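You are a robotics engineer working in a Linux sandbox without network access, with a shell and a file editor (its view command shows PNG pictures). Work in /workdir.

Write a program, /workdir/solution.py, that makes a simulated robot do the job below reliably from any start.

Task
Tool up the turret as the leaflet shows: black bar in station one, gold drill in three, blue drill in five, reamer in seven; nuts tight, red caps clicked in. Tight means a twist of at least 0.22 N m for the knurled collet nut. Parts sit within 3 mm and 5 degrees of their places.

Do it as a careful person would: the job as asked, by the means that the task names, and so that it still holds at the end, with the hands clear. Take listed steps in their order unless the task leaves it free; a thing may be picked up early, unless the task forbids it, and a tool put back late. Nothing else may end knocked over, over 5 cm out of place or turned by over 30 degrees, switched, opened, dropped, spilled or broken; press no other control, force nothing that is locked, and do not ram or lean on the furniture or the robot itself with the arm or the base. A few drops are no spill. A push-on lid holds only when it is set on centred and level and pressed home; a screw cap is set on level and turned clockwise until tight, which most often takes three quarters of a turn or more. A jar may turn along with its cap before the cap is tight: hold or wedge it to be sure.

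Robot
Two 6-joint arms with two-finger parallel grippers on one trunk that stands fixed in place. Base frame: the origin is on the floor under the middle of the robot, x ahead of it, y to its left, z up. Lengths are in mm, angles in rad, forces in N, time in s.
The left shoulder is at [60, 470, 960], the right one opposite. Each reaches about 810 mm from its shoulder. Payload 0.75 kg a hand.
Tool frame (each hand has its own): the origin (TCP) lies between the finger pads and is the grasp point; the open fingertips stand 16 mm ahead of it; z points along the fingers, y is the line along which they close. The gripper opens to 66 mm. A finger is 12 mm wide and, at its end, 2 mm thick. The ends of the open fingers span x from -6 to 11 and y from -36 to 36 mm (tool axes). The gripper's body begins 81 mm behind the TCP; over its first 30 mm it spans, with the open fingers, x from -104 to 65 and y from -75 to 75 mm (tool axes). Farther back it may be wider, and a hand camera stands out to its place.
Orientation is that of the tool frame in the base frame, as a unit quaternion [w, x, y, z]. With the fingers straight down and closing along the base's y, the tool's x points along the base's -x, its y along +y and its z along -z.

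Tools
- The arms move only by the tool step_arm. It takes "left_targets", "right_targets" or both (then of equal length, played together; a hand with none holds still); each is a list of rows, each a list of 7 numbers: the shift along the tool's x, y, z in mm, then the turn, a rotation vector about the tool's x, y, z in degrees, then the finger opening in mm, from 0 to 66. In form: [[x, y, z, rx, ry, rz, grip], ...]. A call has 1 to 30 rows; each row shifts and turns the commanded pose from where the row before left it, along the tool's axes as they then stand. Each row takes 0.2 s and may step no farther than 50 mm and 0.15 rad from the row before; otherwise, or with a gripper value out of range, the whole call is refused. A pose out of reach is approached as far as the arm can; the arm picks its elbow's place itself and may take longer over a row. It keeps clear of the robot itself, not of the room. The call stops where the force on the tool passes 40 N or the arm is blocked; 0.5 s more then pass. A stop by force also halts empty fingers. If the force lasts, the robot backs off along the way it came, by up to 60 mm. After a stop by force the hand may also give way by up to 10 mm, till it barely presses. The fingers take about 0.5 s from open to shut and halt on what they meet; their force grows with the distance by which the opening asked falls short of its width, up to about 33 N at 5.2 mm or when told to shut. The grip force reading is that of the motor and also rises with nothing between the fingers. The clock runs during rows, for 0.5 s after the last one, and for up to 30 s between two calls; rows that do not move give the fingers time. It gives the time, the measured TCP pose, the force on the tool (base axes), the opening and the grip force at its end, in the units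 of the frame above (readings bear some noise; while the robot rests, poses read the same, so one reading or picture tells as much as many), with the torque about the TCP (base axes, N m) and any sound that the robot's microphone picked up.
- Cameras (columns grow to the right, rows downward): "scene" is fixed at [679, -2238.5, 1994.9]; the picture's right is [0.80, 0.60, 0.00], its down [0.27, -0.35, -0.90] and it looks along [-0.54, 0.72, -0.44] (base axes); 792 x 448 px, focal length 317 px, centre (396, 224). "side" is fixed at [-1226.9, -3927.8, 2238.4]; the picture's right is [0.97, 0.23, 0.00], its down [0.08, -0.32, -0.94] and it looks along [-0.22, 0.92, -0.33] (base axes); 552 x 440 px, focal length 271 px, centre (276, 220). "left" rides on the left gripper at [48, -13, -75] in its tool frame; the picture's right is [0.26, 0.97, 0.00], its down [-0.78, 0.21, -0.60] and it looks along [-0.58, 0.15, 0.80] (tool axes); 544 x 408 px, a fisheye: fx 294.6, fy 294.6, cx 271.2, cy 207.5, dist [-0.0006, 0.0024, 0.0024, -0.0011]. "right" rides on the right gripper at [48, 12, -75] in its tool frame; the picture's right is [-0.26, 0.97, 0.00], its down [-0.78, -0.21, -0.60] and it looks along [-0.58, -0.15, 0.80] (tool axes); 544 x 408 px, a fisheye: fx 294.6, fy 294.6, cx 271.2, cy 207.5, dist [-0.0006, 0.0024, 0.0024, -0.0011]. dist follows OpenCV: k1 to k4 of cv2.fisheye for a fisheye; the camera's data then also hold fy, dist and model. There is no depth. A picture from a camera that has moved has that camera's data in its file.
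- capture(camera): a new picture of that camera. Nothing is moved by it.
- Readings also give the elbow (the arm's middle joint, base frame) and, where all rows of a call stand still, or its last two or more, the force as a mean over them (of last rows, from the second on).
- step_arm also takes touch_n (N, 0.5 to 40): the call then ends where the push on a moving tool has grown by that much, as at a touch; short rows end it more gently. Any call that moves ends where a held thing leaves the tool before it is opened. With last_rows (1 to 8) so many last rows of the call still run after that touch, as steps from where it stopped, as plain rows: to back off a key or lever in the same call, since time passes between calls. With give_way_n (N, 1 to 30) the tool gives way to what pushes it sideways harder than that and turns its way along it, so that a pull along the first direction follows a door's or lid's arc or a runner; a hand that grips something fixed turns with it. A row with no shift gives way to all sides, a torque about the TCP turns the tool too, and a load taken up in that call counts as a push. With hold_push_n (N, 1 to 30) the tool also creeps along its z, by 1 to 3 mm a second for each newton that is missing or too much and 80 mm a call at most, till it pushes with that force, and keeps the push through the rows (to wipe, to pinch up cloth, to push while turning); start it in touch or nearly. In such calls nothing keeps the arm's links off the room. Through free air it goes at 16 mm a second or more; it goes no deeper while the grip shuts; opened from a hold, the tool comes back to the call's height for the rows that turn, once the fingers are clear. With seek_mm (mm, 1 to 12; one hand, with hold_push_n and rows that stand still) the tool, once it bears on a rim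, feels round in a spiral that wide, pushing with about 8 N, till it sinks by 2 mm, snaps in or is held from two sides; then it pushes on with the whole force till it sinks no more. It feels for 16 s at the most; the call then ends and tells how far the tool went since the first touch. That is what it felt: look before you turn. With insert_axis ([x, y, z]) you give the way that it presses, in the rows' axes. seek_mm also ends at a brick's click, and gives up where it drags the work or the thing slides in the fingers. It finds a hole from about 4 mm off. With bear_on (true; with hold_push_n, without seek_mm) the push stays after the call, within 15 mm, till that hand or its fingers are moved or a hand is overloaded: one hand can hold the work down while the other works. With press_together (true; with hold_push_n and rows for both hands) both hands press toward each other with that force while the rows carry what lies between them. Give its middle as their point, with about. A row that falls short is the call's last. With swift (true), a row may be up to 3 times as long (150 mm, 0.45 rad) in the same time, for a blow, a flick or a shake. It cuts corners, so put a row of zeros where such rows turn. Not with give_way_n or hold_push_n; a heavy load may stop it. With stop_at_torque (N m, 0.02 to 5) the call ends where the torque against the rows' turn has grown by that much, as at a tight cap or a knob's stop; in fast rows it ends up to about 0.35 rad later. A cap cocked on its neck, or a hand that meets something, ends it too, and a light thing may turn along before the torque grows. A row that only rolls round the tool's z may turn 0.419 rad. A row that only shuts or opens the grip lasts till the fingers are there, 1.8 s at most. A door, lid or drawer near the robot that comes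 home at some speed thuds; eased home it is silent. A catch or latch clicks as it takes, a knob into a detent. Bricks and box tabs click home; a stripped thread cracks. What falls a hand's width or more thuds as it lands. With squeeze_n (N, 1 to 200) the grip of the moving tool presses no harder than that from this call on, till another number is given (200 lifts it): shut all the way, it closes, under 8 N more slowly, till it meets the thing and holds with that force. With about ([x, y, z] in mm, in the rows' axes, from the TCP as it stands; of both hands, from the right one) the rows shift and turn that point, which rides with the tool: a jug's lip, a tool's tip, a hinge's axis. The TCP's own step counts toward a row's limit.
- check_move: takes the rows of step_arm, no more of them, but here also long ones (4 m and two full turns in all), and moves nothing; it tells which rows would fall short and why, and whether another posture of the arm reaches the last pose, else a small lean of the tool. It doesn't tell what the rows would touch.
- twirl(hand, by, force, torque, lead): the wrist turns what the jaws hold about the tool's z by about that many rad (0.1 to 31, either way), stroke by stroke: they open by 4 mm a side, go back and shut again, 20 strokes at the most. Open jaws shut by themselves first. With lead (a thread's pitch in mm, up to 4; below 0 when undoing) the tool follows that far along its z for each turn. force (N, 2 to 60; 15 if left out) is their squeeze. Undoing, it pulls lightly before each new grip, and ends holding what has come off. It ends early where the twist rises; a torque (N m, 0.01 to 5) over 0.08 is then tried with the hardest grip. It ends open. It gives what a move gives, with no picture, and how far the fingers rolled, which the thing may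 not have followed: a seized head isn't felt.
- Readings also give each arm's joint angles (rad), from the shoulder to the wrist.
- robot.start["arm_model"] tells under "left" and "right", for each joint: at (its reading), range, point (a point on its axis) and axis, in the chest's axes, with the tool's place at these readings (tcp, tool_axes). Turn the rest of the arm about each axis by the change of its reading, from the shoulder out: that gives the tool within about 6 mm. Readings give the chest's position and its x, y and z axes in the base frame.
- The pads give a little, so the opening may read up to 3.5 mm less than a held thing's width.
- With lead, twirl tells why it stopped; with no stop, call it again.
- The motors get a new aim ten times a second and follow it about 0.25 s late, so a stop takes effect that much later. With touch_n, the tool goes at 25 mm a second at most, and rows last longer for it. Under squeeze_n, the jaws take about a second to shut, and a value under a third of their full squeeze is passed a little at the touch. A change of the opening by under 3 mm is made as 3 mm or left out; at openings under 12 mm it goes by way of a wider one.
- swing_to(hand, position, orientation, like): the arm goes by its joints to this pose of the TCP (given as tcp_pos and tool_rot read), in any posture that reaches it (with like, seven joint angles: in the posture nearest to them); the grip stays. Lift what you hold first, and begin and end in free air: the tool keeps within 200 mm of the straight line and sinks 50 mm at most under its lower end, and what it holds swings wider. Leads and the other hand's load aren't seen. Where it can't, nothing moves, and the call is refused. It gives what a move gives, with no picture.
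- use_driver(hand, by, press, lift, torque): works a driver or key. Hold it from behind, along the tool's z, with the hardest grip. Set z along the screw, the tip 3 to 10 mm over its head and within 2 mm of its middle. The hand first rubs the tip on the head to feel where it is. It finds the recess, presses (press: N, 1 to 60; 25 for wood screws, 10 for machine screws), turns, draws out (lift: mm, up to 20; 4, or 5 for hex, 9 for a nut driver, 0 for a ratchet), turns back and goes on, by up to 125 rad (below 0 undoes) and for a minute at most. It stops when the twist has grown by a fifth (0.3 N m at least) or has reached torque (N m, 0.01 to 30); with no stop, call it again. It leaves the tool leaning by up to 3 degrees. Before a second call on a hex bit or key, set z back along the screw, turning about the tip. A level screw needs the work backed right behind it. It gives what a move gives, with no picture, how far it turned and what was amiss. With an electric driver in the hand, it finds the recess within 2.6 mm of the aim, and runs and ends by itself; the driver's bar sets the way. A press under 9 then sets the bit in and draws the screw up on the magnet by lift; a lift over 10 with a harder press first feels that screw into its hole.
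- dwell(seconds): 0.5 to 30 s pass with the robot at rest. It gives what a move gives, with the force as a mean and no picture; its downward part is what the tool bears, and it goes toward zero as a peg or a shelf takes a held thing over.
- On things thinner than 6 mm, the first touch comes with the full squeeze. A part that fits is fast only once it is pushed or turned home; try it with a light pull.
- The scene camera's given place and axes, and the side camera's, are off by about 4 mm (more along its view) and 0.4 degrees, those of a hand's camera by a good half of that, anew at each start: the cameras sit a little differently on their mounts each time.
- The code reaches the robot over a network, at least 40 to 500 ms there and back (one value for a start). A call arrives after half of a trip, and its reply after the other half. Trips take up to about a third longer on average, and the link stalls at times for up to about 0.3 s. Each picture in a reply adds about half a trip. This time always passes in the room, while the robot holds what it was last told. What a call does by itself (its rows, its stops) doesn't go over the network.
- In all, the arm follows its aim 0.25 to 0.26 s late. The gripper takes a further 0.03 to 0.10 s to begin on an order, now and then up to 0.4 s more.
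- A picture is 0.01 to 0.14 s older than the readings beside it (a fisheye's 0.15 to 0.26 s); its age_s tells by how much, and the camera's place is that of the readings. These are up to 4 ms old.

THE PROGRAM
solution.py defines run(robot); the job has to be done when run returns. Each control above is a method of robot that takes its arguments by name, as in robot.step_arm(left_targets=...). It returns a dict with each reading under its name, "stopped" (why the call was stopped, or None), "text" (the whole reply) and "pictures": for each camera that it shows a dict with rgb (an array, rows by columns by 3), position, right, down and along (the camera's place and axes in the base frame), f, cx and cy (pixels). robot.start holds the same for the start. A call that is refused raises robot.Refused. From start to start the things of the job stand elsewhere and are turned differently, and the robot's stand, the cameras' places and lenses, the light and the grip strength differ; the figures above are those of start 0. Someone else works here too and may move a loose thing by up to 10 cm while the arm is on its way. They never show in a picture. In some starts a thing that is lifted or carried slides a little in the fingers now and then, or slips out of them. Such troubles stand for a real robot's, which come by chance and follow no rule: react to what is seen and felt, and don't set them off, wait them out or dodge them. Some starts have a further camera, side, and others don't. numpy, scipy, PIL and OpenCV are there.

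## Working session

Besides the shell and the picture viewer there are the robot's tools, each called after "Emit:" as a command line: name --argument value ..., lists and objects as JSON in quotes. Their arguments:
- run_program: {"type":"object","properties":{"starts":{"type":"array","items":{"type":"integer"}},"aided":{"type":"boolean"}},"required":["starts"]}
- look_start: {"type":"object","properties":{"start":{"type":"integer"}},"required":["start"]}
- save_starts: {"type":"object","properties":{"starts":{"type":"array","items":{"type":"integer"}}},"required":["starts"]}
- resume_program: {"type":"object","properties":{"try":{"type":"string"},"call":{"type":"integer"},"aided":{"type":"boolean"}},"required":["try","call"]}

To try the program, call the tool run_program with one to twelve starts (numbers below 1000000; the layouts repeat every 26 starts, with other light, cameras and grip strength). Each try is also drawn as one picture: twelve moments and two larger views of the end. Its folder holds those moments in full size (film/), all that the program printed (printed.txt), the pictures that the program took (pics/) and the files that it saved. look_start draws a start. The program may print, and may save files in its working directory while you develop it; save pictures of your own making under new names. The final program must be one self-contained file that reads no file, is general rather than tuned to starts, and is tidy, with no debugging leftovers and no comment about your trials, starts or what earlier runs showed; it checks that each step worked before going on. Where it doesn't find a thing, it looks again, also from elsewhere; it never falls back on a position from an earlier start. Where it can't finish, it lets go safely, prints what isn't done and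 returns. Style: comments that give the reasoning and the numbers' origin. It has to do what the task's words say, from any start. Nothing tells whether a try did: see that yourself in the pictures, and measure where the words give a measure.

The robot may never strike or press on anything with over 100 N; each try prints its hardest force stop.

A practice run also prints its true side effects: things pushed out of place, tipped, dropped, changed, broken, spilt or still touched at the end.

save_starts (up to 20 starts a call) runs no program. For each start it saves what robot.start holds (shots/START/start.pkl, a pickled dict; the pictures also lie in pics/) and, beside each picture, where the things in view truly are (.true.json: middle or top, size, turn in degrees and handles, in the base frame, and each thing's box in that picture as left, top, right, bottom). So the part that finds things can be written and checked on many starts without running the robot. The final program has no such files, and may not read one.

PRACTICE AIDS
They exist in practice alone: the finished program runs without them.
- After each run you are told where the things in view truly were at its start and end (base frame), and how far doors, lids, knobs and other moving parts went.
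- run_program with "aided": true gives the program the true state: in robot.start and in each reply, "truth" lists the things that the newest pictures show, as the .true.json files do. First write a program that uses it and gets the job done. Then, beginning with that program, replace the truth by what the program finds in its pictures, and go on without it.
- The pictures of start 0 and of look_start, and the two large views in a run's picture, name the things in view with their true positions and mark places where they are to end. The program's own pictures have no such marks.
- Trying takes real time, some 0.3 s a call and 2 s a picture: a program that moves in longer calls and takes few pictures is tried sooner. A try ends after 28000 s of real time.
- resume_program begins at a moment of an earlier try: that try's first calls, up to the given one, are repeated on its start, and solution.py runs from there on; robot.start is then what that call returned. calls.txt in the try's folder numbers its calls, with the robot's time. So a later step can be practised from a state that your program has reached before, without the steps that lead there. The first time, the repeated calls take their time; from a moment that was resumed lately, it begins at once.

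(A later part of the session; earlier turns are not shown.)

```bash
cd /workdir; cat src/h_eyes.py src/i_plan.py
```

```text
# ------------------------------------------------------------------------------------ looking
TABLE_HEIGHT = 740.0  # only to begin the search with; the pictures then give the true one
STANDING = np.diag(spread([2.5, 2.5, 0.3], 0.1) ** 2)
SEATED = np.diag(spread([0.8, 0.8, 0.4], 1.0) ** 2)
PRESENT = 0.33  # the least merit of a part that is looked for in one place only
PARKED = np.array([0.0, -0.55, 2.0, 0.0, 1.6, 0.0])


class Scout:
    """Takes pictures, and keeps the calibration and the list of parts up to date."""

    def __init__(self, rig):
        self.rig, self.calibration = rig, rig.calibration
        self.parts = []
        self.leaflet = Pose([190.0, 0, 0])  # until it is found: the hands keep high till then
        self.wood = {hand: None for hand in HANDS}

    @property
    def bench(self):
        return self.calibration.bench

    def solids(self, without=()):
        if not self.calibration.sightings:
            return []
        return room_solids(self.bench, self.leaflet) + [
            rod for part in self.parts if part.pose and part not in without for rod in part.solids()]

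    def travel(self, hand, goal, rest=0, without=()):
        self.rig.travel(hand, goal, self.solids(without), rest)

    def park(self, hand):
        if np.abs(self.rig.arms[hand].q - PARKED).max() > 0.1:
            self.travel(hand, PARKED)

    def fit_mount(self, view):
        """Finds from the fingers how the camera sits on the hand."""
        mount, edges = MOUNTS[view.hand], finger_edges(view.opening)
        view.mask_fingers(mount)
        doubt = np.diag(spread([2, 2, 3], 0.25) ** 2)
        fits = [fit_camera(view, mount, doubt, edges, (10, 6, 3, 2), mount.shifted(shift), masked=False)
                for shift in (np.zeros(3), *(2.5 * np.eye(3)), *(-2.5 * np.eye(3)))]
        mount, (information, _), agrees, _ = max(fits, key=lambda fit: fit[2])
        if agrees > 0.6:
            self.calibration.add_mount(view.hand, mount, information)

    def camera_from_turret(self, view):
        """A first pose for a camera that may be some degrees off, from the ring of stations."""
        calibration = self.calibration
        known = bool(calibration.sightings)
        found = find_turret(view, TURRET_TOP + (self.bench.p[2] if known else TABLE_HEIGHT))
        if found is None:
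            return None
        pixels, numbers, middle = found
        if not known:
            calibration.put_bench(middle - UP * TURRET_TOP)
        expected, doubt = calibration.predict(view.hand, view.q)
        points, prior, camera = self.bench(np.array([station(n) for n in numbers])), np.linalg.inv(doubt), expected
        for _ in range(8):
            seen = view.project(points, camera)
            J = np.stack([(view.project(points, camera.nudged(1e-4 * e)) - seen).ravel() / 1e-4 for e in np.eye(6)], 1)
            pull = J.T @ (pixels - seen).ravel() + prior @ camera.step_to(expected)
            camera = camera.nudged(np.linalg.solve(J.T @ J + prior, pull))
        return camera

    def look(self, hand):
        """Takes a picture and works out where the camera truly was."""
        calibration, view = self.calibration, self.rig.picture(hand)
        count = sum(sighting[0] == hand for sighting in calibration.sightings)
        if count < 3:
            self.fit_mount(view)
        mount = calibration.mounts[hand]
        view.mask_fingers(mount)
        view.place(calibration.predict(hand, view.q)[0], mount)
        start = self.camera_from_turret(view) if count < 3 else view.camera
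        if start is None:
            return view
        view.place(start, mount)
        expected, doubt = calibration.predict(hand, view.q)
        load = self.rig.arms[hand].load
        held = load.solids(view.tool @ load.grasp) if load else []
        view.blockers = [Balls("other arm", self.rig.balls(OTHER[hand]))]
        parts = [rod for part in self.parts if part.pose for rod in part.solids()]
        edges = visible_fixture_edges(view, self.bench, parts + held + view.blockers)
        if len(edges) >= 40:
            camera, evidence, agrees, _ = fit_camera(view, expected, doubt, edges,
                                                     (8, 6, 4, 3, 2) if count < 6 else (5, 3, 2), start)
            if agrees > 0.45:
                calibration.add(hand, view.q, camera, *evidence)
                view.place(camera, mount)
                view.anchored = True
        view.backdrop = Backdrop(view, self.bench, room_solids(self.bench, self.leaflet) + held, self.wood[hand])
        self.wood[hand] = view.backdrop.wood
        return view

    def for_arm(self, view, pose):
        """A pose seen in a view, as the arm's readings would have it: what they are still off by drops out."""
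        return self.calibration.tool(view.hand, view.q) @ view.tool.inv() @ pose

    def viewpoint(self, hand, target, distance, towards, lean):
        """The posture from which the target is seen clear of the fingers, if the arm has one."""
        mount, R = self.calibration.mounts[hand], aimed(towards, lean)
        sight = R @ mount.R @ unit([0.0, -0.27, 1.0])  # above the fingertips in the picture
        q = self.calibration.joints(hand, Pose(target - distance * sight - R @ mount.p, R))
        return q if joint_room(q) > 0 else None

    def look_at(self, hand, target, distance, swing=0.0, leans=range(8, 70, 8)):
        """A picture of the target with the first of the leans that the arm can manage; None if there is none."""
        towards, solids = heading(target - SHOULDER[hand]) + MIRROR[hand] * swing, self.solids()
        for lean in leans:
            q = self.viewpoint(hand, target, distance, towards, lean * DEG)
            if q is not None and strain(q) < 3 and clearance(self.rig.balls(hand, q), solids) > 25:
                self.travel(hand, q, rest=1)
                return self.look(hand)
        return None

    def find_bench(self):
        """Looks for the turret from high up, then calibrates each arm on it from all round."""
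        for hand in HANDS:
            self.park(hand)
        for hand in HANDS:
            for x, y in ((480, 0), (480, -200), (400, 150), (620, -100)):
                guess = self.bench.p if self.calibration.sightings else np.array([x, MIRROR[hand] * y, TABLE_HEIGHT])
                view = self.look_at(hand, guess + UP * TURRET_TOP, 370, y / 1000, (12, 20, 28, 36))
                if view and view.anchored:
                    break
            else:
                raise Trouble("the turret was not found")
            for distance, swing, lean in ((330, -45, 15), (310, 40, 15), (300, 0, 45), (280, -70, 10), (280, 20, 0)):
                for share in (1.0, 0.5):
                    if self.look_at(hand, self.bench(UP * TURRET_TOP), distance, share * swing * DEG, range(lean, 50, 8)):
                        break
            self.park(hand)

    def survey(self, distance, swing):
        """Pictures of the whole table top, each place in three or more."""
        views = []
        for hand in HANDS:
            self.park(OTHER[hand])
            for row, y in enumerate((460, 280, 100)):
                for x in (-130, 30, 190)[::(-1) ** row]:
                    target = self.bench([x, -MIRROR[hand] * y, 0])
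                    views.append(self.look_at(hand, target, distance, swing))
        return [view for view in views if view]

    def take_stock(self, gone=0):
        """Finds the leaflet and all the parts that are not fitted yet; gone are known to be lost."""
        fitted, views = [part for part in self.parts if part.step], []
        for distance, swing in ((320, 0.0), (270, 0.5), (250, -0.5)):
            views += self.survey(distance, swing)
            for view in views:
                view.backdrop = Backdrop(view, self.bench, fixture_solids(self.bench), self.wood[view.hand])
            self.leaflet = find_leaflet(views, self.bench)
            self.parts = list(fitted)
            for view in views:
                view.backdrop = Backdrop(view, self.bench, self.solids(), self.wood[view.hand])
            self.enter(find_tools([kind for kind in self.missing() if kind in TOOLS], views, self.bench, self.solids()))
            self.enter(find_parts(self.missing(), views, self.bench, self.solids()))
            if len(self.missing()) <= gone:
                break

    def missing(self):
        kinds = list(KIT)
        for part in self.parts:
            kinds.remove(part.kind)
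        return kinds

    def enter(self, fits):
        for fit in fits:
            self.parts.append(Part(fit.kind, self.at_rest(fit).pose))

    def at_rest(self, fit):
        """A part that seems to stand upright on a level surface does so exactly: fits it once more."""
        level = self.bench.p[2] + float(level_under(fit.pose.p[None], self.bench)[0])
        if angle_between(fit.pose.R[:, 2], UP) > 7 * DEG or abs(fit.pose.p[2] - level) > 2.5:
            return fit
        return Fit(fit.kind, Pose([*fit.middle[:2], level]), STANDING, fit.views, fit.solids, (3, 2))

    def refit(self, part, views, doubt):
        """Fits a part where it is believed to be."""
        return Fit(part.kind, part.pose, doubt, views, self.solids([part]), (7, 4, 3, 2))

    def confirm(self, part, views):
        """Makes sure that a loose part is where it was, and sharpens its pose."""
        stands = angle_between(part.pose.R[:, 2], UP) < 0.5 * DEG
        fit = self.refit(part, views, STANDING if stands else np.diag(spread([2, 2, 1], 3) ** 2))
        if fit.merit < PRESENT:
            raise Trouble(f"the {part.kind.name} is not where it was")
        part.pose = fit.pose

    def check_unmoved(self, view):
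        """Someone else may have moved a part: where it stood, the view then shows the bare bench."""
        for part in self.parts:
            if part.pose and not part.step:
                evidence = sample(view.backdrop.evidence, view.project(part.pose(part.kind.core)) / 2, cv2.INTER_NEAREST)
                if (evidence < 0).mean() > 0.7 and self.refit(part, [view], STANDING).agrees < PRESENT:
                    raise Trouble(f"a {part.kind.name} has been moved")


# ---------------------------------------------------------------------------- choosing a grasp
BACK_OFF = 42.0  # from this far back along the fingers the hand has the part in view and is clear
LEG_COST = 7.0  # what setting a part down on the way and taking it anew counts against a plan


class Hold:
    """A way to hold a part: the hand, its lean against the part's axis and the height gripped.

    pad is the point of the tool that is put on the axis, 6 mm short of the fingertips as a rule.
    """

    def __init__(self, hand, lean, height, depth=10.0):
        self.hand, self.lean, self.height, self.pad = hand, lean, height, np.array([3.5, 0.0, depth])
        self.key = (hand, round(lean, 3), round(height, 1), round(depth, 1))

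    @staticmethod
    def of(hand, grasp):
        """The hold that a part has with this pose in the tool."""
        axis = grasp.R[:, 2]
        height = (np.array([3.5, 0.0, 10.0]) - grasp.p) @ axis
        hold = Hold(hand, math.atan2(-axis[0], -axis[2]), height)
        hold.pad = grasp(UP * height)
        return hold

    def tool(self, pose, spin):
        """The tool's pose on a part, coming at it from the side that spin gives."""
        R = aimed(spin, self.lean)
        return pose @ Pose(UP * self.height - R @ self.pad, R)


class Mouth:
    """A narrow place on a part's way down: where its foot is then, and the part, if any, that forms it."""

    def __init__(self, point, part=None, guides=True):
        self.point, self.part = point, part
        self.guides = guides  # whether it leads the part on to its seat


def lift_to_clear(kind, pose, solids):
    """How far the part has to go up to be well clear of all round it; the arm sags by up to 10 mm."""
    balls = placed(kind.balls, pose)
    return 12.0 + next((up for up in range(10, 130, 5) if clearance(balls + [0, 0, up, 0], solids, 9.0) >= 9.0), 130)


class Site:
    """A place where a part rests or is to rest, and the mouth, if any, that it has to pass to get there."""

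    def __init__(self, kind, pose, solids, mouth=None):
        # A turned part looks the same from all sides. With its x axis in the upright plane, the
        # spins 0 and pi are those at which the fingers close level.
        axis = pose.R[:, 2]
        self.pose = Pose(pose.p, about_z(heading(axis)) @ about_y(angle_between(UP, axis)))
        self.kind, self.solids, self.mouth = kind, solids, mouth
        self.options = {}

    @cached_property
    def lift(self):
        return lift_to_clear(self.kind, self.pose, self.solids)

    def nearby(self, reach):
        return [solid for solid in self.solids if norm(solid.centre - self.pose.p) < solid.reach + reach]


def backed_off(tool, distance=BACK_OFF):
    return tool.shifted(-distance * tool.R[:, 2])


def jaw_rooms(kind, height):
    """Openings for coming at a part: with 8 mm to spare on each side, or 4 where it is crowded."""
    width = 2 * kind.radius_at(height)
    return [min(OPEN, width + 16), width + 8]


def strain(q):
    """What speaks against a posture: a straight elbow or wrist, and joints near their ends."""
    return (max(0.0, 0.9 - q[2]) * 8 + max(0.0, 0.6 - q[4]) * 10 + 0.8 * abs(q[3])
            + max(0.0, 0.25 - joint_room(q)) * 10)


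class Approach:
    """How a hand comes at a site: from which side, and with the jaws how far open."""

    def __init__(self, cost, spin, opening):
        self.cost, self.spin, self.opening = cost, spin, opening


def postures_for(rig, hand, poses):
    """The postures for poses that follow each other, or None if the arm cannot take them all."""
    postures = []
    for pose in poses:
        q = rig.calibration.joints(hand, pose)
        if joint_room(q) <= 0 or (postures and np.abs(q - postures[0]).max() > 0.9):
            return None
        postures.append(q)
    return postures


def best_approach(rig, hold, site):
    """The best way to come at a site with this hold, or None."""
    if hold.key in site.options:
        return site.options[hold.key]
    hand, reachable = hold.hand, []
    outward = unit(site.pose.p - SHOULDER[hand])
    for spin in np.arange(0, 360, 10) * DEG:
        tool = hold.tool(site.pose, spin)
        if tool.R[2, 2] > 0.05 or abs(tool.R[2, 1]) > 0.55 or tool.R[:, 2] @ outward < -0.55:
            continue
        poses = [tool, tool.shifted(UP * site.lift), backed_off(tool)]
        postures = postures_for(rig, hand, poses)
        if postures:
            reachable.append((max(strain(q) for q in postures) + 4 * abs(tool.R[2, 1]), spin, poses, postures))
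    best, solids = None, site.nearby(330)
    for effort, spin, (tool, lifted, back), postures in sorted(reachable, key=lambda option: option[0]):
        for rank, opening in enumerate(jaw_rooms(site.kind, hold.height)):
            cost, own = effort + 4 * rank, hand_balls(hand, opening)
            if (best and cost >= best.cost) or clearance(placed(own, tool), solids, 1.0) < 0.5:
                continue
            # The fingertips end just over what the part stands on; the room to the sides is what counts.
            swept = [tool.shifted(6 * UP), backed_off(tool, BACK_OFF / 2), back, tool.shifted(UP * site.lift / 2), lifted]
            arm = link_balls(links(hand, postures[0])[1])
            gap = clearance(np.vstack([placed(own, pose) for pose in swept] + [arm]), solids, 7.0)
            cost += 2.5 * (7.0 - gap)
            if gap > 1.0 and (best is None or cost < best.cost):
                best = Approach(cost, spin, opening)
    site.options[hold.key] = best
    return best


class Leg:
    """One carry: a hold that suits both the site it starts from and the one it ends at."""

    def __init__(self, cost, hold, source, target, taking):
        self.cost, self.hold, self.source, self.target, self.taking = cost, hold, source, target, taking


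@lru_cache(maxsize=None)
def holds_of(kind):
    """All holds with what speaks against each, best first.

    At a lean of about 30 degrees the camera sees both the part's foot and the hole under it. The
    grip by the very tips is for thin things that lie flat.
    """
    holds = [(abs(lean - 30) * 3 * DEG + 4 * (lean < 10) + 2 * rank + 5 * (depth > 10), Hold(hand, lean * DEG, height, depth))
             for lean in range(-150, 151, 10) for rank, height in enumerate(kind.grips) for hand in HANDS
             for depth in ((10.0, 13.2) if kind in TOOLS else (10.0,))]
    return sorted(holds, key=lambda pair: pair[0])


def best_leg(rig, source, target, limit=math.inf):
    """The best single carry between two sites that costs less than the limit, or None."""
    best = None
    for cost, hold in holds_of(source.kind):
        if cost >= limit:
            break
        # The site that has been asked about more often has the answer at hand.
        first, second = sorted((source, target), key=lambda site: -len(site.options))
        one = best_approach(rig, hold, first)
        two = one and cost + one.cost < limit and best_approach(rig, hold, second)
        if two and cost + one.cost + two.cost < limit:
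            limit = cost + one.cost + two.cost
            best = Leg(limit, hold, source, target, source.options[hold.key])
    return best


def free_places(bench, solids, room, lying):
    """Level places with that much room round them, well apart, those nearest to both arms first."""
    points = bench(ground_grid(np.arange(-180, 200, 10.0), np.arange(-540, 541, 10.0))).reshape(-1, 3)
    level = level_under(points, bench)
    points[:, 2] += level
    ring = np.array([flat(a) for a in np.arange(8) * math.pi / 4])
    good = (level_under(points[:, None] + 24 * ring, bench) == level[:, None]).all(1) & (level < (1 if lying else 50))
    for _, _, holes, radius in RACKS.values():
        for hole in holes:
            good &= np.linalg.norm((points - bench([*hole, 0]))[:, :2], axis=1) > radius + 22
    for solid in solids:
        for height in (12.0, 45.0):
            under = isinstance(solid, Prism) and solid.name in ("table", *RACKS)
            good &= (solid.distance(points + UP * height) > room) | (under and solid.high <= level)
    points, places = points[good], []
    while len(points):
        farthest = np.max([np.linalg.norm(points - shoulder, axis=1) for shoulder in SHOULDER.values()], 0)
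        places.append(points[farthest.argmin()])
        points = points[np.linalg.norm(points - places[-1], axis=1) > 75]
    return places


def rests(kind, bench, solids, lying):
    """Sites where the part can be set down on the way."""
    if lying:
        return [Site(kind, kind.resting(kind.lying_axis(a * DEG), place), solids)
                for place in free_places(bench, solids, kind.length / 2 + 22, True)[:9] for a in range(0, 360, 30)]
    if kind in TOOLS:
        slots = [bench @ Pose(slot) for slot in TOOL_SLOTS]
        depth = RACKS["tool rack"][1] - TOOL_SLOTS[0][2]
        return [Site(kind, pose, solids, Mouth(pose(UP * depth))) for pose in slots if not overlaps(kind, pose, solids)]
    return [Site(kind, Pose(place), solids) for place in free_places(bench, solids, kind.radius + 20, False)[:10]]


def first_leg(rig, source, target, limit=math.inf):
    """The cost of the best way from source to target, and its first carry; or None.

    Where no one hold suits both sites, the part is set down on the way: upright to change hands,
    lying to be turned round or over.
    """
    kind, bench = source.kind, rig.calibration.bench
    leg = best_leg(rig, source, target, limit)
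    best = leg and (leg.cost, leg)

    def bound():
        return best[0] if best else limit

    if bound() < LEG_COST + 2 or not any(best_approach(rig, hold, source) for _, hold in holds_of(kind)):
        return best
    standing = rests(kind, bench, source.solids, False)
    onward = {site: best_leg(rig, site, target, bound() - LEG_COST) for site in standing}
    for site in standing:
        leg = onward[site] and best_leg(rig, source, site, bound() - LEG_COST - onward[site].cost)
        if leg:
            best = leg.cost + LEG_COST + onward[site].cost, leg
    if bound() < 25 or angle_between(source.pose.R[:, 2], UP) < 30 * DEG:
        return best
    standing = sorted((site for site in standing if onward[site]), key=lambda site: onward[site].cost)[:3]
    for site in rests(kind, bench, source.solids, True):
        leg = best_leg(rig, source, site, bound() - LEG_COST - 2)
        for end, rest in [(target, 0.0)] + [(via, LEG_COST + onward[via].cost) for via in standing] if leg else []:
            second = best_leg(rig, site, end, bound() - LEG_COST - leg.cost - rest)
            if second:
                best = leg.cost + LEG_COST + second.cost + rest, leg
    return best
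```

```bash
cd /workdir; cat src/j_hands.py src/k_job.py
```

```text
# --------------------------------------------------------------------------- handling the parts
LOOKING_HEIGHT = 18.0  # with the foot this far over a mouth, the camera sees both
PECKS = 16


def grip_width(kind, hold):
    """The widest that the part is along the fingers' ends, which reach 6 mm past the pad."""
    return 2 * max(kind.radius_at(z) for z in np.clip(hold.height + np.array([-3, 0, 3]), 0, kind.length))


def close_on(rig, kind, hold, tool):
    """Comes in from the backed-off pose and shuts the fingers on the part."""
    hand = hold.hand
    # Each move starts from where the last one truly ended, so short ones keep to the line.
    for distance in (28, 12):
        rig.glide(hand, backed_off(tool, distance), rest=1)
    rig.settle(hand, tool, hold.pad, (1.0, 1.2), 4)
    rig.set_grip(hand, 0)
    # The pads give by up to 3.5 mm.
    if not -4.5 < rig.arms[hand].opening - grip_width(kind, hold) < 2.5:
        raise Trouble(f"the fingers did not close on the {kind.name}")


def let_go(rig, hand, opening):
    """Opens and backs off along the fingers."""
    rig.relax(hand)
    rig.set_grip(hand, opening)
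    rig.arms[hand].load = None
    tool = rig.tool(hand)
    for distance in (12, BACK_OFF):
        rig.glide(hand, backed_off(tool, distance), rest=1)


class Carry:
    """One part in one hand, from taking it to letting it go."""

    def __init__(self, scout, part, hold):
        self.scout, self.rig, self.part, self.hold = scout, scout.rig, part, hold
        self.hand, self.arm, self.kind = hold.hand, scout.rig.arms[hold.hand], part.kind
        self.view = None  # the newest one; it tells what the arm's readings are off by hereabouts
        self.site = self.approach = None
        self.clicks = self.rig.clicks

    @property
    def clicked(self):
        return self.rig.clicks > self.clicks

    def take(self, site, approach):
        scout, rig, part, hand, hold = self.scout, self.rig, self.part, self.hand, self.hold
        scout.park(OTHER[hand])
        views = [scout.look_at(hand, part.middle, 250)]
        if views[0]:
            scout.check_unmoved(views[0])
        rig.set_grip(hand, approach.opening)
        scout.travel(hand, rig.calibration.joints(hand, backed_off(hold.tool(site.pose, approach.spin))), rest=2)
        self.view = scout.look(hand)
        scout.check_unmoved(self.view)
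        scout.confirm(part, [view for view in views + [self.view] if view])
        moved = Pose(part.pose.p, turn_onto(site.pose.R[:, 2], part.pose.R[:, 2]) @ site.pose.R)
        close_on(rig, self.kind, hold, scout.for_arm(self.view, hold.tool(moved, approach.spin)))
        # Shutting has centred the part between the fingers and squared it to them.
        grasp = rig.tool(hand).inv() @ scout.for_arm(self.view, part.pose)
        axis, pad = grasp.R[:, 2], grasp(UP * hold.height)
        part.grasp = grasp.turned(turn_onto(axis, axis * [1, 0, 1]), pad).shifted(-pad * [0, 1, 0])
        part.pose, self.arm.load = None, part
        self.rise(site.lift)
        self.look()

    def rise(self, height):
        """Goes straight up; the load's weight takes some millimetres off the first moves."""
        start = self.rig.tool(self.hand)
        for up in np.r_[np.arange(8, height, 16), height, height]:
            if self.rig.tool(self.hand).p[2] < start.p[2] + up - 3:
                self.rig.glide(self.hand, start.shifted(UP * up))

    def look(self, level=None):
        """Takes a picture and finds how the part sits in the fingers; level is its foot's, if it touches."""
        part = self.part
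        view = self.view = self.scout.look(self.hand)
        if self.arm.opening < grip_width(self.kind, self.hold) / 3:
            raise Trouble(f"the {self.kind.name} has left the fingers")
        pose, solids = view.tool @ part.grasp, self.scout.solids()
        R = np.kron(np.eye(2), view.tool.R)
        # Between the pads it can slide and pivot, but hardly leave their middle plane.
        doubt = R @ np.diag(spread([1.5, 0.5, 1.5], [1.5, 3, 1.5]) ** 2) @ R.T
        if level is not None:
            pose = pose.shifted(UP * (level - pose.p[2]))
            doubt = np.linalg.inv(np.linalg.inv(doubt) + np.diag([0, 0, 0.4 ** -2, 0, 0, 0]))
        fit = Fit(self.kind, pose, doubt, [view], solids, (8, 5, 3, 2))
        if fit.agrees < 0.5 and level is None:
            pad, axis = view.tool(self.hold.pad), pose.R[:, 2]
            slid = [pose.shifted(slide * axis).turned(turn(view.tool.R[:, 1] * pivot * DEG), pad)
                    for slide in range(-15, 16, 5) for pivot in range(-32, 33, 8)]
            best = max((Fit(self.kind, start, 4 * doubt, [view], solids, (8, 5, 3, 2)) for start in slid),
                       key=lambda other: other.agrees)
            fit = best if best.agrees > max(0.45, fit.agrees + 0.12) else fit
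        if fit.agrees > 0.25:
            part.grasp = view.tool.inv() @ fit.pose
        view.blockers += part.solids(view.tool @ part.grasp)
        return fit

    def tool_for(self, foot):
        """The tool's pose that has the part's foot there and its axis as the site wants it."""
        grasp, R = self.part.grasp, self.hold.tool(self.site.pose, self.approach.spin).R
        R = turn_onto(R @ grasp.R[:, 2], self.site.pose.R[:, 2]) @ R
        return self.scout.for_arm(self.view, Pose(foot - R @ grasp.p, R))

    def foot(self):
        """Where the part's foot is by the arm's readings."""
        return self.scout.for_arm(self.view, Pose(np.zeros(3))).inv()(self.rig.tool(self.hand)(self.part.grasp.p))

    def settle(self, foot, within, tries):
        self.rig.settle(self.hand, self.tool_for(foot), self.part.grasp.p, within, tries)

    def press(self, foot):
        self.rig.glide(self.hand, self.tool_for(foot), rest=1, pressing=True)

    def fits(self, site):
        """Plans the way to a site for the hold as it now is."""
        self.hold = Hold.of(self.hand, self.part.grasp)
        self.site, self.approach = site, best_approach(self.rig, self.hold, site)
        return self.approach is not None

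    def put(self, site, approach):
        """Brings the part to the site and lets it go there."""
        held = Hold.of(self.hand, self.part.grasp)
        self.site, self.approach = site, approach
        if (abs(held.lean - self.hold.lean) > 5 * DEG or abs(held.height - self.hold.height) > 4) and not self.fits(site):
            raise Trouble(f"the {self.kind.name} has shifted too far in the fingers")
        foot = site.pose.p
        self.scout.travel(self.hand, self.rig.calibration.joints(self.hand, self.tool_for(foot + UP * site.lift)), rest=1)
        entered = self.enter(site.mouth) if site.mouth else None
        if site.mouth and site.mouth.guides:
            foot = np.r_[entered[:2], foot[2]]
        else:
            self.come_down(foot + UP * LOOKING_HEIGHT)
            self.look()
            self.settle(foot + UP * 7, (0.8, 2.0), 4)
        self.lower(foot)
        if self.kind is CAP and site.mouth:
            self.click_in(foot)
        self.part.pose = Pose(foot, site.pose.R)
        let_go(self.rig, self.hand, self.approach.opening)

    def find_mouth(self, mouth):
        """Where a mouth truly is: the part that forms it has some play in its own seat."""
        if mouth.part is None:
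            return mouth.point
        fit = self.scout.refit(mouth.part, [self.view], SEATED)
        return (fit.pose @ mouth.part.pose.inv())(mouth.point) if fit.agrees > PRESENT else mouth.point

    def enter(self, mouth):
        """Pecks at a mouth till the foot goes in, and returns where that was.

        The chamfers catch the foot from about a millimetre off, which is as near as the arm comes
        on a good try. Where it lands on the rim, a picture tells the next try which way to go.
        """
        point = mouth.point
        for peck in range(PECKS):
            if peck % 4 == 0:
                self.come_down(point + UP * LOOKING_HEIGHT)
                self.look()
                point = self.find_mouth(mouth)
            # What the pictures keep getting wrong is met by a slowly widening spiral.
            aim = point + 0.4 * math.sqrt(max(peck - 2, 0)) * flat(2.4 * peck)
            self.settle(aim + UP * 7, (1.5, 2.0), 2)
            self.settle(aim + UP * 2.5, (0.45, 1.2), 6)
            self.press(aim - UP * 7)
            if self.foot()[2] < point[2] - 3:
                return aim
            self.look(point[2])
            self.rig.glide(self.hand, self.tool_for(self.foot() + UP * 7))
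        raise Trouble(f"the {self.kind.name} does not go in")

    def come_down(self, foot):
        """Goes straight to a place, in moves short enough to keep to the line."""
        self.rig.relax(self.hand)
        for up in np.arange(self.foot()[2] - foot[2] - 14, 7, -14):
            self.rig.glide(self.hand, self.tool_for(foot + UP * up))
        self.settle(foot, (2, 3), 2)

    def lower(self, foot):
        """Goes on down till the part bears on something: the foot then stays behind its aim."""
        aim = min(self.foot()[2], foot[2] + 60)
        while aim > foot[2] - 15:
            aim -= float(np.clip(aim - foot[2] - 3, 3.5, 12))
            self.press(np.r_[foot[:2], aim])
            if self.foot()[2] - aim > (3.0 if aim < foot[2] else 9.0):
                return

    def click_in(self, foot):
        """A cap takes about 20 N, which the soft joints give when their aim is 10 to 20 mm deeper."""
        for depth in range(8, 34, 4):
            if self.clicked or norm(self.arm.force) > 34:
                break
            self.press(foot - UP * depth)


# ------------------------------------------------------------------------------------ the nuts
PITCH, THREAD_LENGTH = 1.5, 6.0  # the nut comes down by this much in a turn, and in all
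NUT_GRIP, FLANGE_GRIP = 15.0, 46.0
SPIN_STEP = 10 * DEG


def stances(rig, hold, site, opening):
    """For each spin round the site: what speaks against holding it so, and the posture; or None."""
    own, solids, found = hand_balls(hold.hand, opening), site.nearby(330), []
    for spin in np.arange(36) * SPIN_STEP:
        tool = hold.tool(site.pose, spin)
        postures = postures_for(rig, hold.hand, [tool, backed_off(tool)])
        gap = -1.0
        if postures:
            swept = [placed(own, backed_off(tool, distance)) for distance in (0, BACK_OFF / 2, BACK_OFF)]
            gap = clearance(np.vstack(swept + [link_balls(links(hold.hand, postures[0])[1])]), solids, 7.0)
        found.append((strain(postures[0]) + 2.5 * (7.0 - gap), postures[0]) if gap > 1.5 else None)
    return found


def arcs(found, count):
    """The runs of that many stances that the arm can swing through: (first index, cost of the worst)."""
    for first in range(36):
        run = [found[(first + k) % 36] for k in range(count)]
        if all(run) and all(np.abs(a[1] - b[1]).max() < 0.5 for a, b in zip(run, run[1:])):
            yield first, max(cost for cost, _ in run)


class Spanner:
    """One hand on the nut or on its holder, swinging round their axis."""

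    def __init__(self, scout, part, hold, spin, opening):
        self.scout, self.rig, self.part, self.hold = scout, scout.rig, part, hold
        self.hand, self.spin, self.opening = hold.hand, spin, opening
        self.view = None

    def tool(self, spin, sunk=0.0):
        tool = self.hold.tool(Pose(self.part.pose.p - UP * sunk), spin)
        return self.scout.for_arm(self.view, tool) if self.view else tool

    def arrive(self):
        self.rig.set_grip(self.hand, self.opening)
        self.scout.travel(self.hand, self.rig.calibration.joints(self.hand, backed_off(self.tool(self.spin))), rest=2)
        self.view = self.scout.look(self.hand)
        close_on(self.rig, self.part.kind, self.hold, self.tool(self.spin))

    def swing(self, first, last, sunk=(0.0, 0.0), pressing=False):
        count = math.ceil(abs(last - first) / (7 * DEG))
        path = [self.rig.calibration.joints(self.hand, self.tool(spin, depth))
                for spin, depth in np.linspace((first, sunk[0]), (last, sunk[1]), count + 1)[1:]]
        if any(joint_room(q) < -0.07 for q in path):
            raise Trouble(f"the {self.hand} arm cannot swing round the {self.part.kind.name}")
        self.rig.follow(self.hand, path, rest=1, pressing=pressing)

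    def grip_anew(self, spin, sunk=0.0):
        """Opens, swings back from that spin to where the stroke begins, and shuts again."""
        self.rig.relax(self.hand)
        self.rig.set_grip(self.hand, self.opening)
        self.swing(spin, self.spin, (sunk, sunk))
        self.rig.settle(self.hand, self.tool(self.spin, sunk), self.hold.pad, (1.2, 1.2), 3)
        self.rig.set_grip(self.hand, 0)

    def twist(self):
        """The torque about the axis that the hand feels, in N m, counter-clockwise."""
        arm = self.rig.arms[self.hand]
        return (arm.moment + cross((self.rig.tool(self.hand).p - self.part.pose.p) / 1000, arm.force))[2]

    def leave(self):
        let_go(self.rig, self.hand, self.opening)


def run_down(scout, nut, seat):
    """Turns the nut down its thread with one hand, in strokes as long as there is room for."""
    rig, opening, best = scout.rig, 56.0, None
    site = Site(NUT, seat, scout.solids([nut]))
    for hold in (Hold(hand, lean * DEG, NUT_GRIP) for hand in HANDS for lean in range(0, 71, 10)):
        found = stances(rig, hold, site, opening)
        for count in (4, 6, 9, 13, 19, 25):
            for first, cost in arcs(found, count):
                # Each stroke is one more chance to jog the nut, so few long ones are better.
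                cost += 36 / (count - 1)
                if best is None or cost < best[0]:
                    best = cost, hold, (first + count - 1) * SPIN_STEP, (count - 1) * SPIN_STEP
    if best is None:
        raise Trouble("there is no room to turn the nut")
    _, hold, spin, stroke = best
    scout.park(OTHER[hold.hand])
    spanner, left = Spanner(scout, nut, hold, spin, opening), max(nut.pose.p[2] - seat.p[2], 0.0)
    spanner.arrive()
    # The holder is dragged along by up to a tenth of each stroke.
    count = math.ceil(1.1 * left / PITCH * 2 * math.pi / stroke) + 1
    sunk = np.minimum(np.arange(count + 1) * PITCH * stroke / (2 * math.pi), left)
    for k in range(count):
        if k:
            spanner.grip_anew(spin - stroke, sunk[k])
        # Bearing down a little lets the thread take.
        spanner.swing(spin, spin - stroke, (sunk[k] + 1.0, sunk[k + 1] + 1.5))
    spanner.leave()
    nut.pose = seat


def plan_tightening(scout, nut, holder):
    """A hand on the nut and one on the holder's flange, with room for one of them to turn by 30 degrees.

    Returns the one that turns and the one that holds; or None.
    """
    rig, solids, options = scout.rig, scout.solids([nut, holder]), {}
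    for hand in HANDS:
        for part, height in ((nut, NUT_GRIP), (holder, FLANGE_GRIP)):
            site = Site(part.kind, Pose(part.pose.p), solids)
            for lean in range(20, 81, 10):
                hold = Hold(hand, lean * DEG, height)
                found = stances(rig, hold, site, 2 * part.kind.radius + 14)
                for count in (1, 4):
                    options.setdefault((hand, part, count), []).extend(
                        (cost, hold, [found[(first + k) % 36][1] for k in range(count)], first * SPIN_STEP)
                        for first, cost in arcs(found, count))
    pairs = [(a[0] + b[0] + 3 * math.cos(a[3] + 1.5 * SPIN_STEP - b[3]), turned, a, held, b)
             for hand in HANDS for turned, held in ((nut, holder), (holder, nut))
             for a in options[hand, turned, 4] for b in options[OTHER[hand], held, 1]]
    best = None
    for cost, turned, a, held, b in sorted(pairs, key=lambda pair: pair[0])[:1500]:
        if best and cost > best[0]:
            break
        other = [Balls("other arm", rig.balls(b[1].hand, b[2][0], OPEN))]
        gap = min(clearance(rig.balls(a[1].hand, q, OPEN), other, 14.0) for q in (a[2][0], a[2][-1]))
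        if gap > 3 and (best is None or cost + 14 - gap < best[0]):
            best = cost + 14 - gap, turned, a, held, b
    if best is None:
        return None
    _, turned, a, held, b = best
    # The nut is turned clockwise, or else the holder against the clock.
    return (Spanner(scout, turned, a[1], a[3] + 3 * SPIN_STEP * (turned is nut), 2 * turned.kind.radius + 14),
            Spanner(scout, held, b[1], b[3], 2 * held.kind.radius + 14))


def tighten(turner, keeper):
    """Turns till both hands feel a firm twist.

    The joints' friction makes up to 0.3 N m of each reading, so 0.22 is asked for three times over.
    """
    way = -1 if turner.part.kind is NUT else 1
    for spanner in sorted((turner, keeper), key=lambda spanner: spanner.part.kind is NUT):
        spanner.arrive()
    for stroke in range(20):
        if stroke:
            turner.grip_anew(turner.spin + way * 30 * DEG)
        for angle in np.arange(0, 30, 3) * DEG:
            turner.swing(turner.spin + way * angle, turner.spin + way * (angle + 3 * DEG), pressing=True)
            if -way * turner.twist() > 0.8 and way * keeper.twist() > 0.45:
                turner.leave()
                keeper.leave()
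                return
    raise Trouble("the nut does not get tight")


# ------------------------------------------------------------------------------------ the job
class Step:
    """One part's place in the turret: how deep its foot goes into the station, or into an earlier part."""

    def __init__(self, kind, number, depth, into=None, over=None):
        self.kind, self.number, self.depth, self.into, self.over = kind, number, depth, into, over
        self.part = None
        self.done = False
        self.failures = 0
        self.shunned = []

    def __str__(self):
        return f"the {self.kind.name} of station {self.number}"

    def mouth(self, bench):
        if self.into:
            return Mouth(self.into.part.pose(UP * self.into.kind.length), self.into.part)
        return Mouth(bench(station(self.number)))

    def pose(self, bench):
        return Pose(self.mouth(bench).point - UP * self.depth)

    def site(self, bench, solids):
        mouth = self.mouth(bench)
        if self.over:
            # The nut is narrowest at its top, which meets the tool's end when the foot is this far past it.
            mouth = Mouth(self.over.part.pose(UP * (self.over.kind.length - 20)), self.over.part, guides=False)
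        return Site(self.kind, self.pose(bench), solids, mouth)


def leaflet_steps():
    """The steps in the leaflet's order. The depths are those of the parts' shanks and bores."""
    caps = [Step(CAP, number, 14.5) for number in (2, 4, 6, 8)]
    holders = [Step(COLLET_HOLDER, number, 36.5) for number in (7, 3)]
    collets = [Step(COLLET, holder.number, 25.0, holder) for holder in holders]
    tools = [Step(kind, collet.number, 38.0, collet) for kind, collet in zip((REAMER, GOLD_DRILL), collets)]
    nuts = [Step(NUT, holder.number, 3.0, holder, tool) for holder, tool in zip(holders, tools)]
    borers = [Step(BORING_HOLDER, number, 36.5) for number in (5, 1)]
    sleeves = [Step(SLEEVE, borer.number, 29.0, borer) for borer in borers]
    bars = [Step(kind, sleeve.number, 39.0, sleeve) for kind, sleeve in zip((BLUE_DRILL, BLACK_BAR), sleeves)]
    return caps + holders + collets + tools + nuts + borers + sleeves + bars


class Job:
    def __init__(self, robot):
        self.rig = Rig(robot)
        self.scout = Scout(self.rig)
        self.steps = leaflet_steps()
        self.carry = None

    def source(self, part):
        return Site(part.kind, part.pose, self.scout.solids([part]))

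    def move(self, part, leg):
        self.carry = Carry(self.scout, part, leg.hold)
        self.carry.take(leg.source, leg.taking)
        self.carry.put(leg.target, leg.target.options[leg.hold.key])

    def fetch(self, step):
        """Brings the handiest part of its kind to the step's place."""
        scout = self.scout
        for _ in range(4):
            best = None
            for part in scout.parts:
                if part.kind is step.kind and not part.step:
                    target = step.site(scout.bench, scout.solids([part]))
                    way = first_leg(self.rig, self.source(part), target, best[0] if best else math.inf)
                    best = (*way, part, target) if way else best
            if best is None:
                raise Trouble(f"there is no way to fetch {step}")
            _, leg, part, target = best
            self.move(part, leg)
            if leg.target is target:
                return part
        raise Trouble(f"{step} is still on its way")

    def seated(self, step, part, views, lower=0.0):
        """Whether the views show the part in the step's place; it then gets the pose that they show."""
        pose, solids = step.pose(self.scout.bench).shifted(-UP * lower), self.scout.solids([part])
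        doubt = np.diag(spread([0.8, 0.8, 2.0], 1.0) ** 2)
        fit, *higher = (Fit(step.kind, pose.shifted(UP * up), doubt, views, solids) for up in (0, 4, 8, 12))
        fit = max([fit] + higher, key=lambda other: other.merit + 0.08 * (other is fit))
        part.pose = fit.pose
        return fit.merit > PRESENT and abs(fit.pose.p[2] - pose.p[2]) < 2.2

    def do(self, step):
        scout = self.scout
        if step.part is None:
            part = self.fetch(step)
            if not self.seated(step, part, [scout.look(self.carry.hand)]):
                raise Trouble(f"{step} is not seated")
            if step.kind is CAP and not self.carry.clicked:
                raise Trouble(f"{step} has not clicked in")
            step.part, part.step = part, step
        if step.kind is NUT:
            run_down(scout, step.part, step.pose(scout.bench).shifted(-UP * THREAD_LENGTH))
            hands = plan_tightening(scout, step.part, step.into.part)
            tighten(*hands)
        step.done = True
```

```bash
cd /workdir; cat src/b_vision.py
```

```text
# ------------------------------------------------------------------------------------ camera
# Where each camera is meant to sit on its hand: the figures of the robot's description, with one
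# more digit from the pictures' own data.
MOUNTS = {hand: Pose([47.75, 12.65 * s, -74.5], Rotation.from_matrix(np.array(
    [[-0.2567 * s, 0.9665, 0], [-0.7751, -0.2060 * s, -0.5972], [-0.5773, -0.1532 * s, 0.8020]]).T).as_matrix())
    for hand, s in MIRROR.items()}


class Lens:
    """OpenCV's fisheye model, in the camera's own axes (right, down, along)."""

    def __init__(self, picture):
        self.f = np.array([picture["f"], picture.get("fy", picture["f"])], float)
        self.c = np.array([picture["cx"], picture["cy"]], float)
        self.k = [float(k) for k in picture["dist"]]
        self.height, self.width = picture["rgb"].shape[:2]

    def _stretch(self, theta):
        t, k = theta * theta, self.k
        return 1 + t * (k[0] + t * (k[1] + t * (k[2] + t * k[3])))

    def project(self, points):
        r = np.hypot(points[..., 0], points[..., 1]) + 1e-9
        theta = np.arctan2(r, points[..., 2])
        scale = theta * self._stretch(np.minimum(theta, 1.3)) / r
        return points[..., :2] * scale[..., None] * self.f + self.c

    def rays(self, pixels):
        d = (np.asarray(pixels, float) - self.c) / self.f
        bent = np.hypot(d[..., 0], d[..., 1]) + 1e-9
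        theta = bent / self._stretch(bent / self._stretch(bent))
        return np.concatenate([d * (np.sin(theta) / bent)[..., None], np.cos(theta)[..., None]], -1)


def sample(image, pixels, how=cv2.INTER_LINEAR):
    """The image's values at an array of pixel places; 0 outside it."""
    places = np.ascontiguousarray(pixels, np.float32).reshape(-1, 2)
    count = len(places)
    padded = np.zeros((count // 1024 + 1, 1024, 2), np.float32)
    padded.reshape(-1, 2)[:count] = np.clip(places, -1e4, 1e4)
    values = cv2.remap(image, padded, None, how).reshape(padded.size // 2, -1)[:count]
    return values.reshape(pixels.shape[:-1] + image.shape[2:])


# One finger as convex pieces (blade, knuckle, foot), in tool axes with y counted outward from the
# jaw. Triangulated from the hand cameras' pictures, with the opening as the base line.
TIP_BACK, TIP_FRONT, TIP_OUTER = np.array([(-1.1, 0, 16.3), (8.7, 0.05, 16.4), (8.55, 1.7, 16.8)])
BLADE_HEEL, BLADE_RIDGE = np.array([(-27.4, 7.3, -54.8), (14.0, 14.3, -11.2)])
FINGER_PIECES = [
    np.array([TIP_BACK, TIP_FRONT, TIP_OUTER, BLADE_HEEL, BLADE_RIDGE, (-24, 20, -55), (18, 5.5, -41), (20, 27, -41.5)]),
    np.array([(17.5 + 10 * math.cos(a), y, -49.5 + 10 * math.sin(a)) for y in (6.3, 26.8) for a in np.arange(12) / 1.9]),
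    np.array([(x, y, z) for x, z in ((-27, -55), (22, -55), (26, -72), (-20, -78)) for y in (7, 29)], float)]


def finger_points(points, side, opening):
    return (points + [0, opening / 2, 0]) * [1, side, 1]


class View:
    """A hand camera's picture, with the camera's true pose as well as it is known."""

    def __init__(self, hand, picture, q, opening):
        self.hand, self.q, self.opening = hand, q, opening
        self.lens = Lens(picture)
        self.rgb = np.ascontiguousarray(picture["rgb"][..., :3], np.uint8)
        self.camera = self.tool = self.free = None
        self.blockers = []  # the other arm and the load, which hide what is behind them
        self.anchored = False

    @property
    def image(self):
        return smoothed(self)

    def place(self, camera, mount):
        self.camera, self.tool = camera, camera @ mount.inv()

    def mask_fingers(self, mount, margin=4):
        """Marks as free the pixels that show neither a finger nor the lens's dark rim."""
        lens = self.lens
        free = np.zeros((lens.height, lens.width), np.uint8)
        cv2.circle(free, (round(lens.c[0]), round(lens.c[1])), round(1.04 * lens.f[0]), 1, -1)
        share = np.linspace(0, 1, 7)[:, None, None, None]
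        for side in (-1, 1):
            for piece in FINGER_PIECES:
                corners = mount.inv()(finger_points(piece, side, self.opening))
                # Straight edges bow in a fisheye, so points along them go into the outline too.
                cloud = (corners[:, None] * share + corners[None] * (1 - share)).reshape(-1, 3)
                cv2.fillConvexPoly(free, cv2.convexHull(np.round(lens.project(cloud)).astype(np.int32)), 0)
        disc = cv2.getStructuringElement(cv2.MORPH_ELLIPSE, (2 * margin + 1, 2 * margin + 1))
        self.free = cv2.erode(free, disc, borderValue=0)

    def project(self, points, camera=None):
        camera = camera or self.camera
        return self.lens.project((np.asarray(points, float) - camera.p) @ camera.R)

    def shows(self, points):
        return sample(self.free, self.project(points), cv2.INTER_NEAREST) > 0

    def on_level(self, pixels, z):
        rays = self.lens.rays(pixels) @ self.camera.R.T
        return self.camera.p + rays * ((z - self.camera.p[2]) / np.minimum(rays[..., 2], -1e-3))[..., None]


@lru_cache(maxsize=24)
def smoothed(view):
    """The picture without its grain. The root curve keeps edges between dark things in play."""
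    return cv2.GaussianBlur(np.float32(255 * (np.arange(256) / 255) ** 0.75)[view.rgb], (0, 0), 0.7)


# ------------------------------------------------------------------------------ edge fitting
class Edges:
    """Points on a model's edges.

    way is the edge's direction; side leads from the edge into the darker surface, and is zero
    where either side may be the darker one.
    """

    def __init__(self, points, way, side=None):
        self.points, self.way = np.asarray(points, float), np.asarray(way, float)
        self.side = np.zeros_like(self.points) if side is None else np.asarray(side, float)

    def __len__(self):
        return len(self.points)

    def __getitem__(self, keep):
        return Edges(self.points[keep], self.way[keep], self.side[keep])

    def moved(self, pose):
        return Edges(pose(self.points), self.way @ pose.R.T, self.side @ pose.R.T)

    @staticmethod
    def joined(many):
        return Edges(*(np.vstack([np.zeros((0, 3))] + [getattr(e, name) for e in many])
                       for name in ("points", "way", "side")))

    @staticmethod
    def line(a, b, spacing, side=(0, 0, 0)):
        a, b = np.asarray(a, float), np.asarray(b, float)
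        n = max(2, round(norm(b - a) / spacing))
        share = (np.arange(n)[:, None] + 0.5) / n
        return Edges(a + share * (b - a), np.tile(unit(b - a), (n, 1)), np.tile(side, (n, 1)))

    @staticmethod
    def circle(centre, radius, count, dark_inside=0, axis=UP):
        u, v = across(axis)
        a = np.arange(count)[:, None] * 2 * math.pi / count
        out = np.cos(a) * u + np.sin(a) * v
        return Edges(centre + radius * out, np.cos(a) * v - np.sin(a) * u, -dark_inside * out)


def finger_edges(opening):
    """The edges of the fingers that stand out against what lies behind: end, back and ridge."""
    lines = []
    for side in (-1, 1):
        inside = finger_points(np.array([4.0, 5.0, -7.0]), side, opening)
        for a, b, first, last in ((TIP_BACK, TIP_FRONT, 0.15, 0.85), (TIP_BACK, BLADE_HEEL, 0.03, 0.75),
                                  (TIP_OUTER, BLADE_RIDGE, 0.05, 0.95)):
            a, b = finger_points(a + np.outer([first, last], b - a), side, opening)
            lines.append(Edges.line(a, b, 1.0, inside - (a + b) / 2))
    return Edges.joined(lines)


def edge_frames(view, camera, edges):
    """Each point's pixel, the edge's normal there, and the shift along that normal for each mm."""
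    pixels = view.project(edges.points, camera)
    slope = (view.project(edges.points[:, None] + 0.05 * np.eye(3), camera) - pixels[:, None]) / 0.05
    way = np.einsum("nk,nkd->nd", edges.way, slope)
    way /= np.linalg.norm(way, axis=1)[:, None] + 1e-9
    normal = np.c_[-way[:, 1], way[:, 0]]
    return pixels, normal, np.einsum("nkd,nd->nk", slope, normal)


def find_edges(view, camera, edges, reach, masked=True):
    """Looks across each model edge for the picture's edge, up to reach pixels each way.

    Returns its offset in pixels, a weight from 0 to 1, the pixels for each mm that the point
    moves, and whether the point could be looked at.
    """
    pixels, normal, gain = edge_frames(view, camera, edges)
    steps = np.arange(-math.ceil(reach) - 2, math.ceil(reach) + 3, dtype=float)
    places = pixels[:, None] + steps[:, None] * normal[:, None]
    along = np.c_[normal[:, 1], -normal[:, 0]][:, None]
    profile = sum(sample(view.image, places + k * along) for k in (-1.0, 0.0, 1.0)) / 3
    change = (profile[:, 2:] - profile[:, :-2]) / 2
    strength = np.sqrt((change ** 2).mean(2))
    darker = np.sign((edges.side * gain).sum(1))[:, None]
    strength = np.where(darker * change.mean(2) > 0, 0, strength)
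    free = view.free if masked else np.ones_like(view.free)
    clear = sample(free, places[:, 1:-1], cv2.INTER_NEAREST) > 0
    before, middle, after = strength[:, :-2], strength[:, 1:-1], strength[:, 2:]
    peak = (middle >= before) & (middle > after) & clear[:, 1:-1]
    # The root keeps a strong stray edge from outbidding the near one.
    merit = np.where(peak, np.sqrt(middle) * np.exp(-0.5 * (steps[2:-2] / (0.7 * reach)) ** 2), 0)
    rows, best = np.arange(len(pixels)), merit.argmax(1)
    a, b, c = before[rows, best], middle[rows, best], after[rows, best]
    offset = steps[2:-2][best] + np.clip(0.5 * (a - c) / np.minimum(a - 2 * b + c, -1e-6), -0.5, 0.5)
    seen = clear[:, clear.shape[1] // 2]
    # Grain gives slopes of up to 1.5 levels a pixel; from 7.5 on an edge counts in full.
    weight = np.clip((b - 1.5) / 6, 0, 1) * (merit[rows, best] > 0) * seen
    return offset, weight, gain, seen


EDGE_NOISE = 1.0  # pixels; more than one point's scatter, as neighbours share their errors


def robust_step(rows, offset, weight, scale, prior, prior_step):
    """Least squares for rows @ step = offset with a prior, far points counting less and less.

    Returns the step, and the information matrix and vector that the edges alone give.
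    """
    step = np.zeros(rows.shape[1])
    for width in (2 * scale, scale, scale):
        w = weight / (1 + ((offset - rows @ step) / width) ** 2) ** 2 / EDGE_NOISE ** 2
        information, vector = (rows.T * w) @ rows, (rows.T * w) @ offset
        step = np.linalg.solve(information + prior, vector + prior @ prior_step)
    return step, information, vector


def agreement(offset, weight, seen):
    """The share of the points in view that lie on an edge of the picture."""
    return float((np.minimum(2 * weight, 1) * np.exp(-0.5 * (offset / 0.9) ** 2)).sum() / max(seen.sum(), 1))


def fit_camera(view, camera, doubt, edges, reaches, start=None, masked=True):
    """Moves the camera till the edges fall on those of its picture.

    Returns the pose, the edges' information about it, their agreement and how many were in view.
    """
    prior, fitted = np.linalg.inv(doubt), start or camera
    for reach in reaches:
        offset, weight, gain, seen = find_edges(view, fitted, edges, reach, masked)
        rows = -np.hstack([gain, cross(edges.points - fitted.p, gain)])
        step, information, vector = robust_step(rows, offset, weight, 0.4 * reach, prior, fitted.step_to(camera))
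        fitted = fitted.nudged(step)
    pull = vector - information @ step
    return fitted, (information, pull), agreement(offset - rows @ step, weight, seen), int(seen.sum())
```

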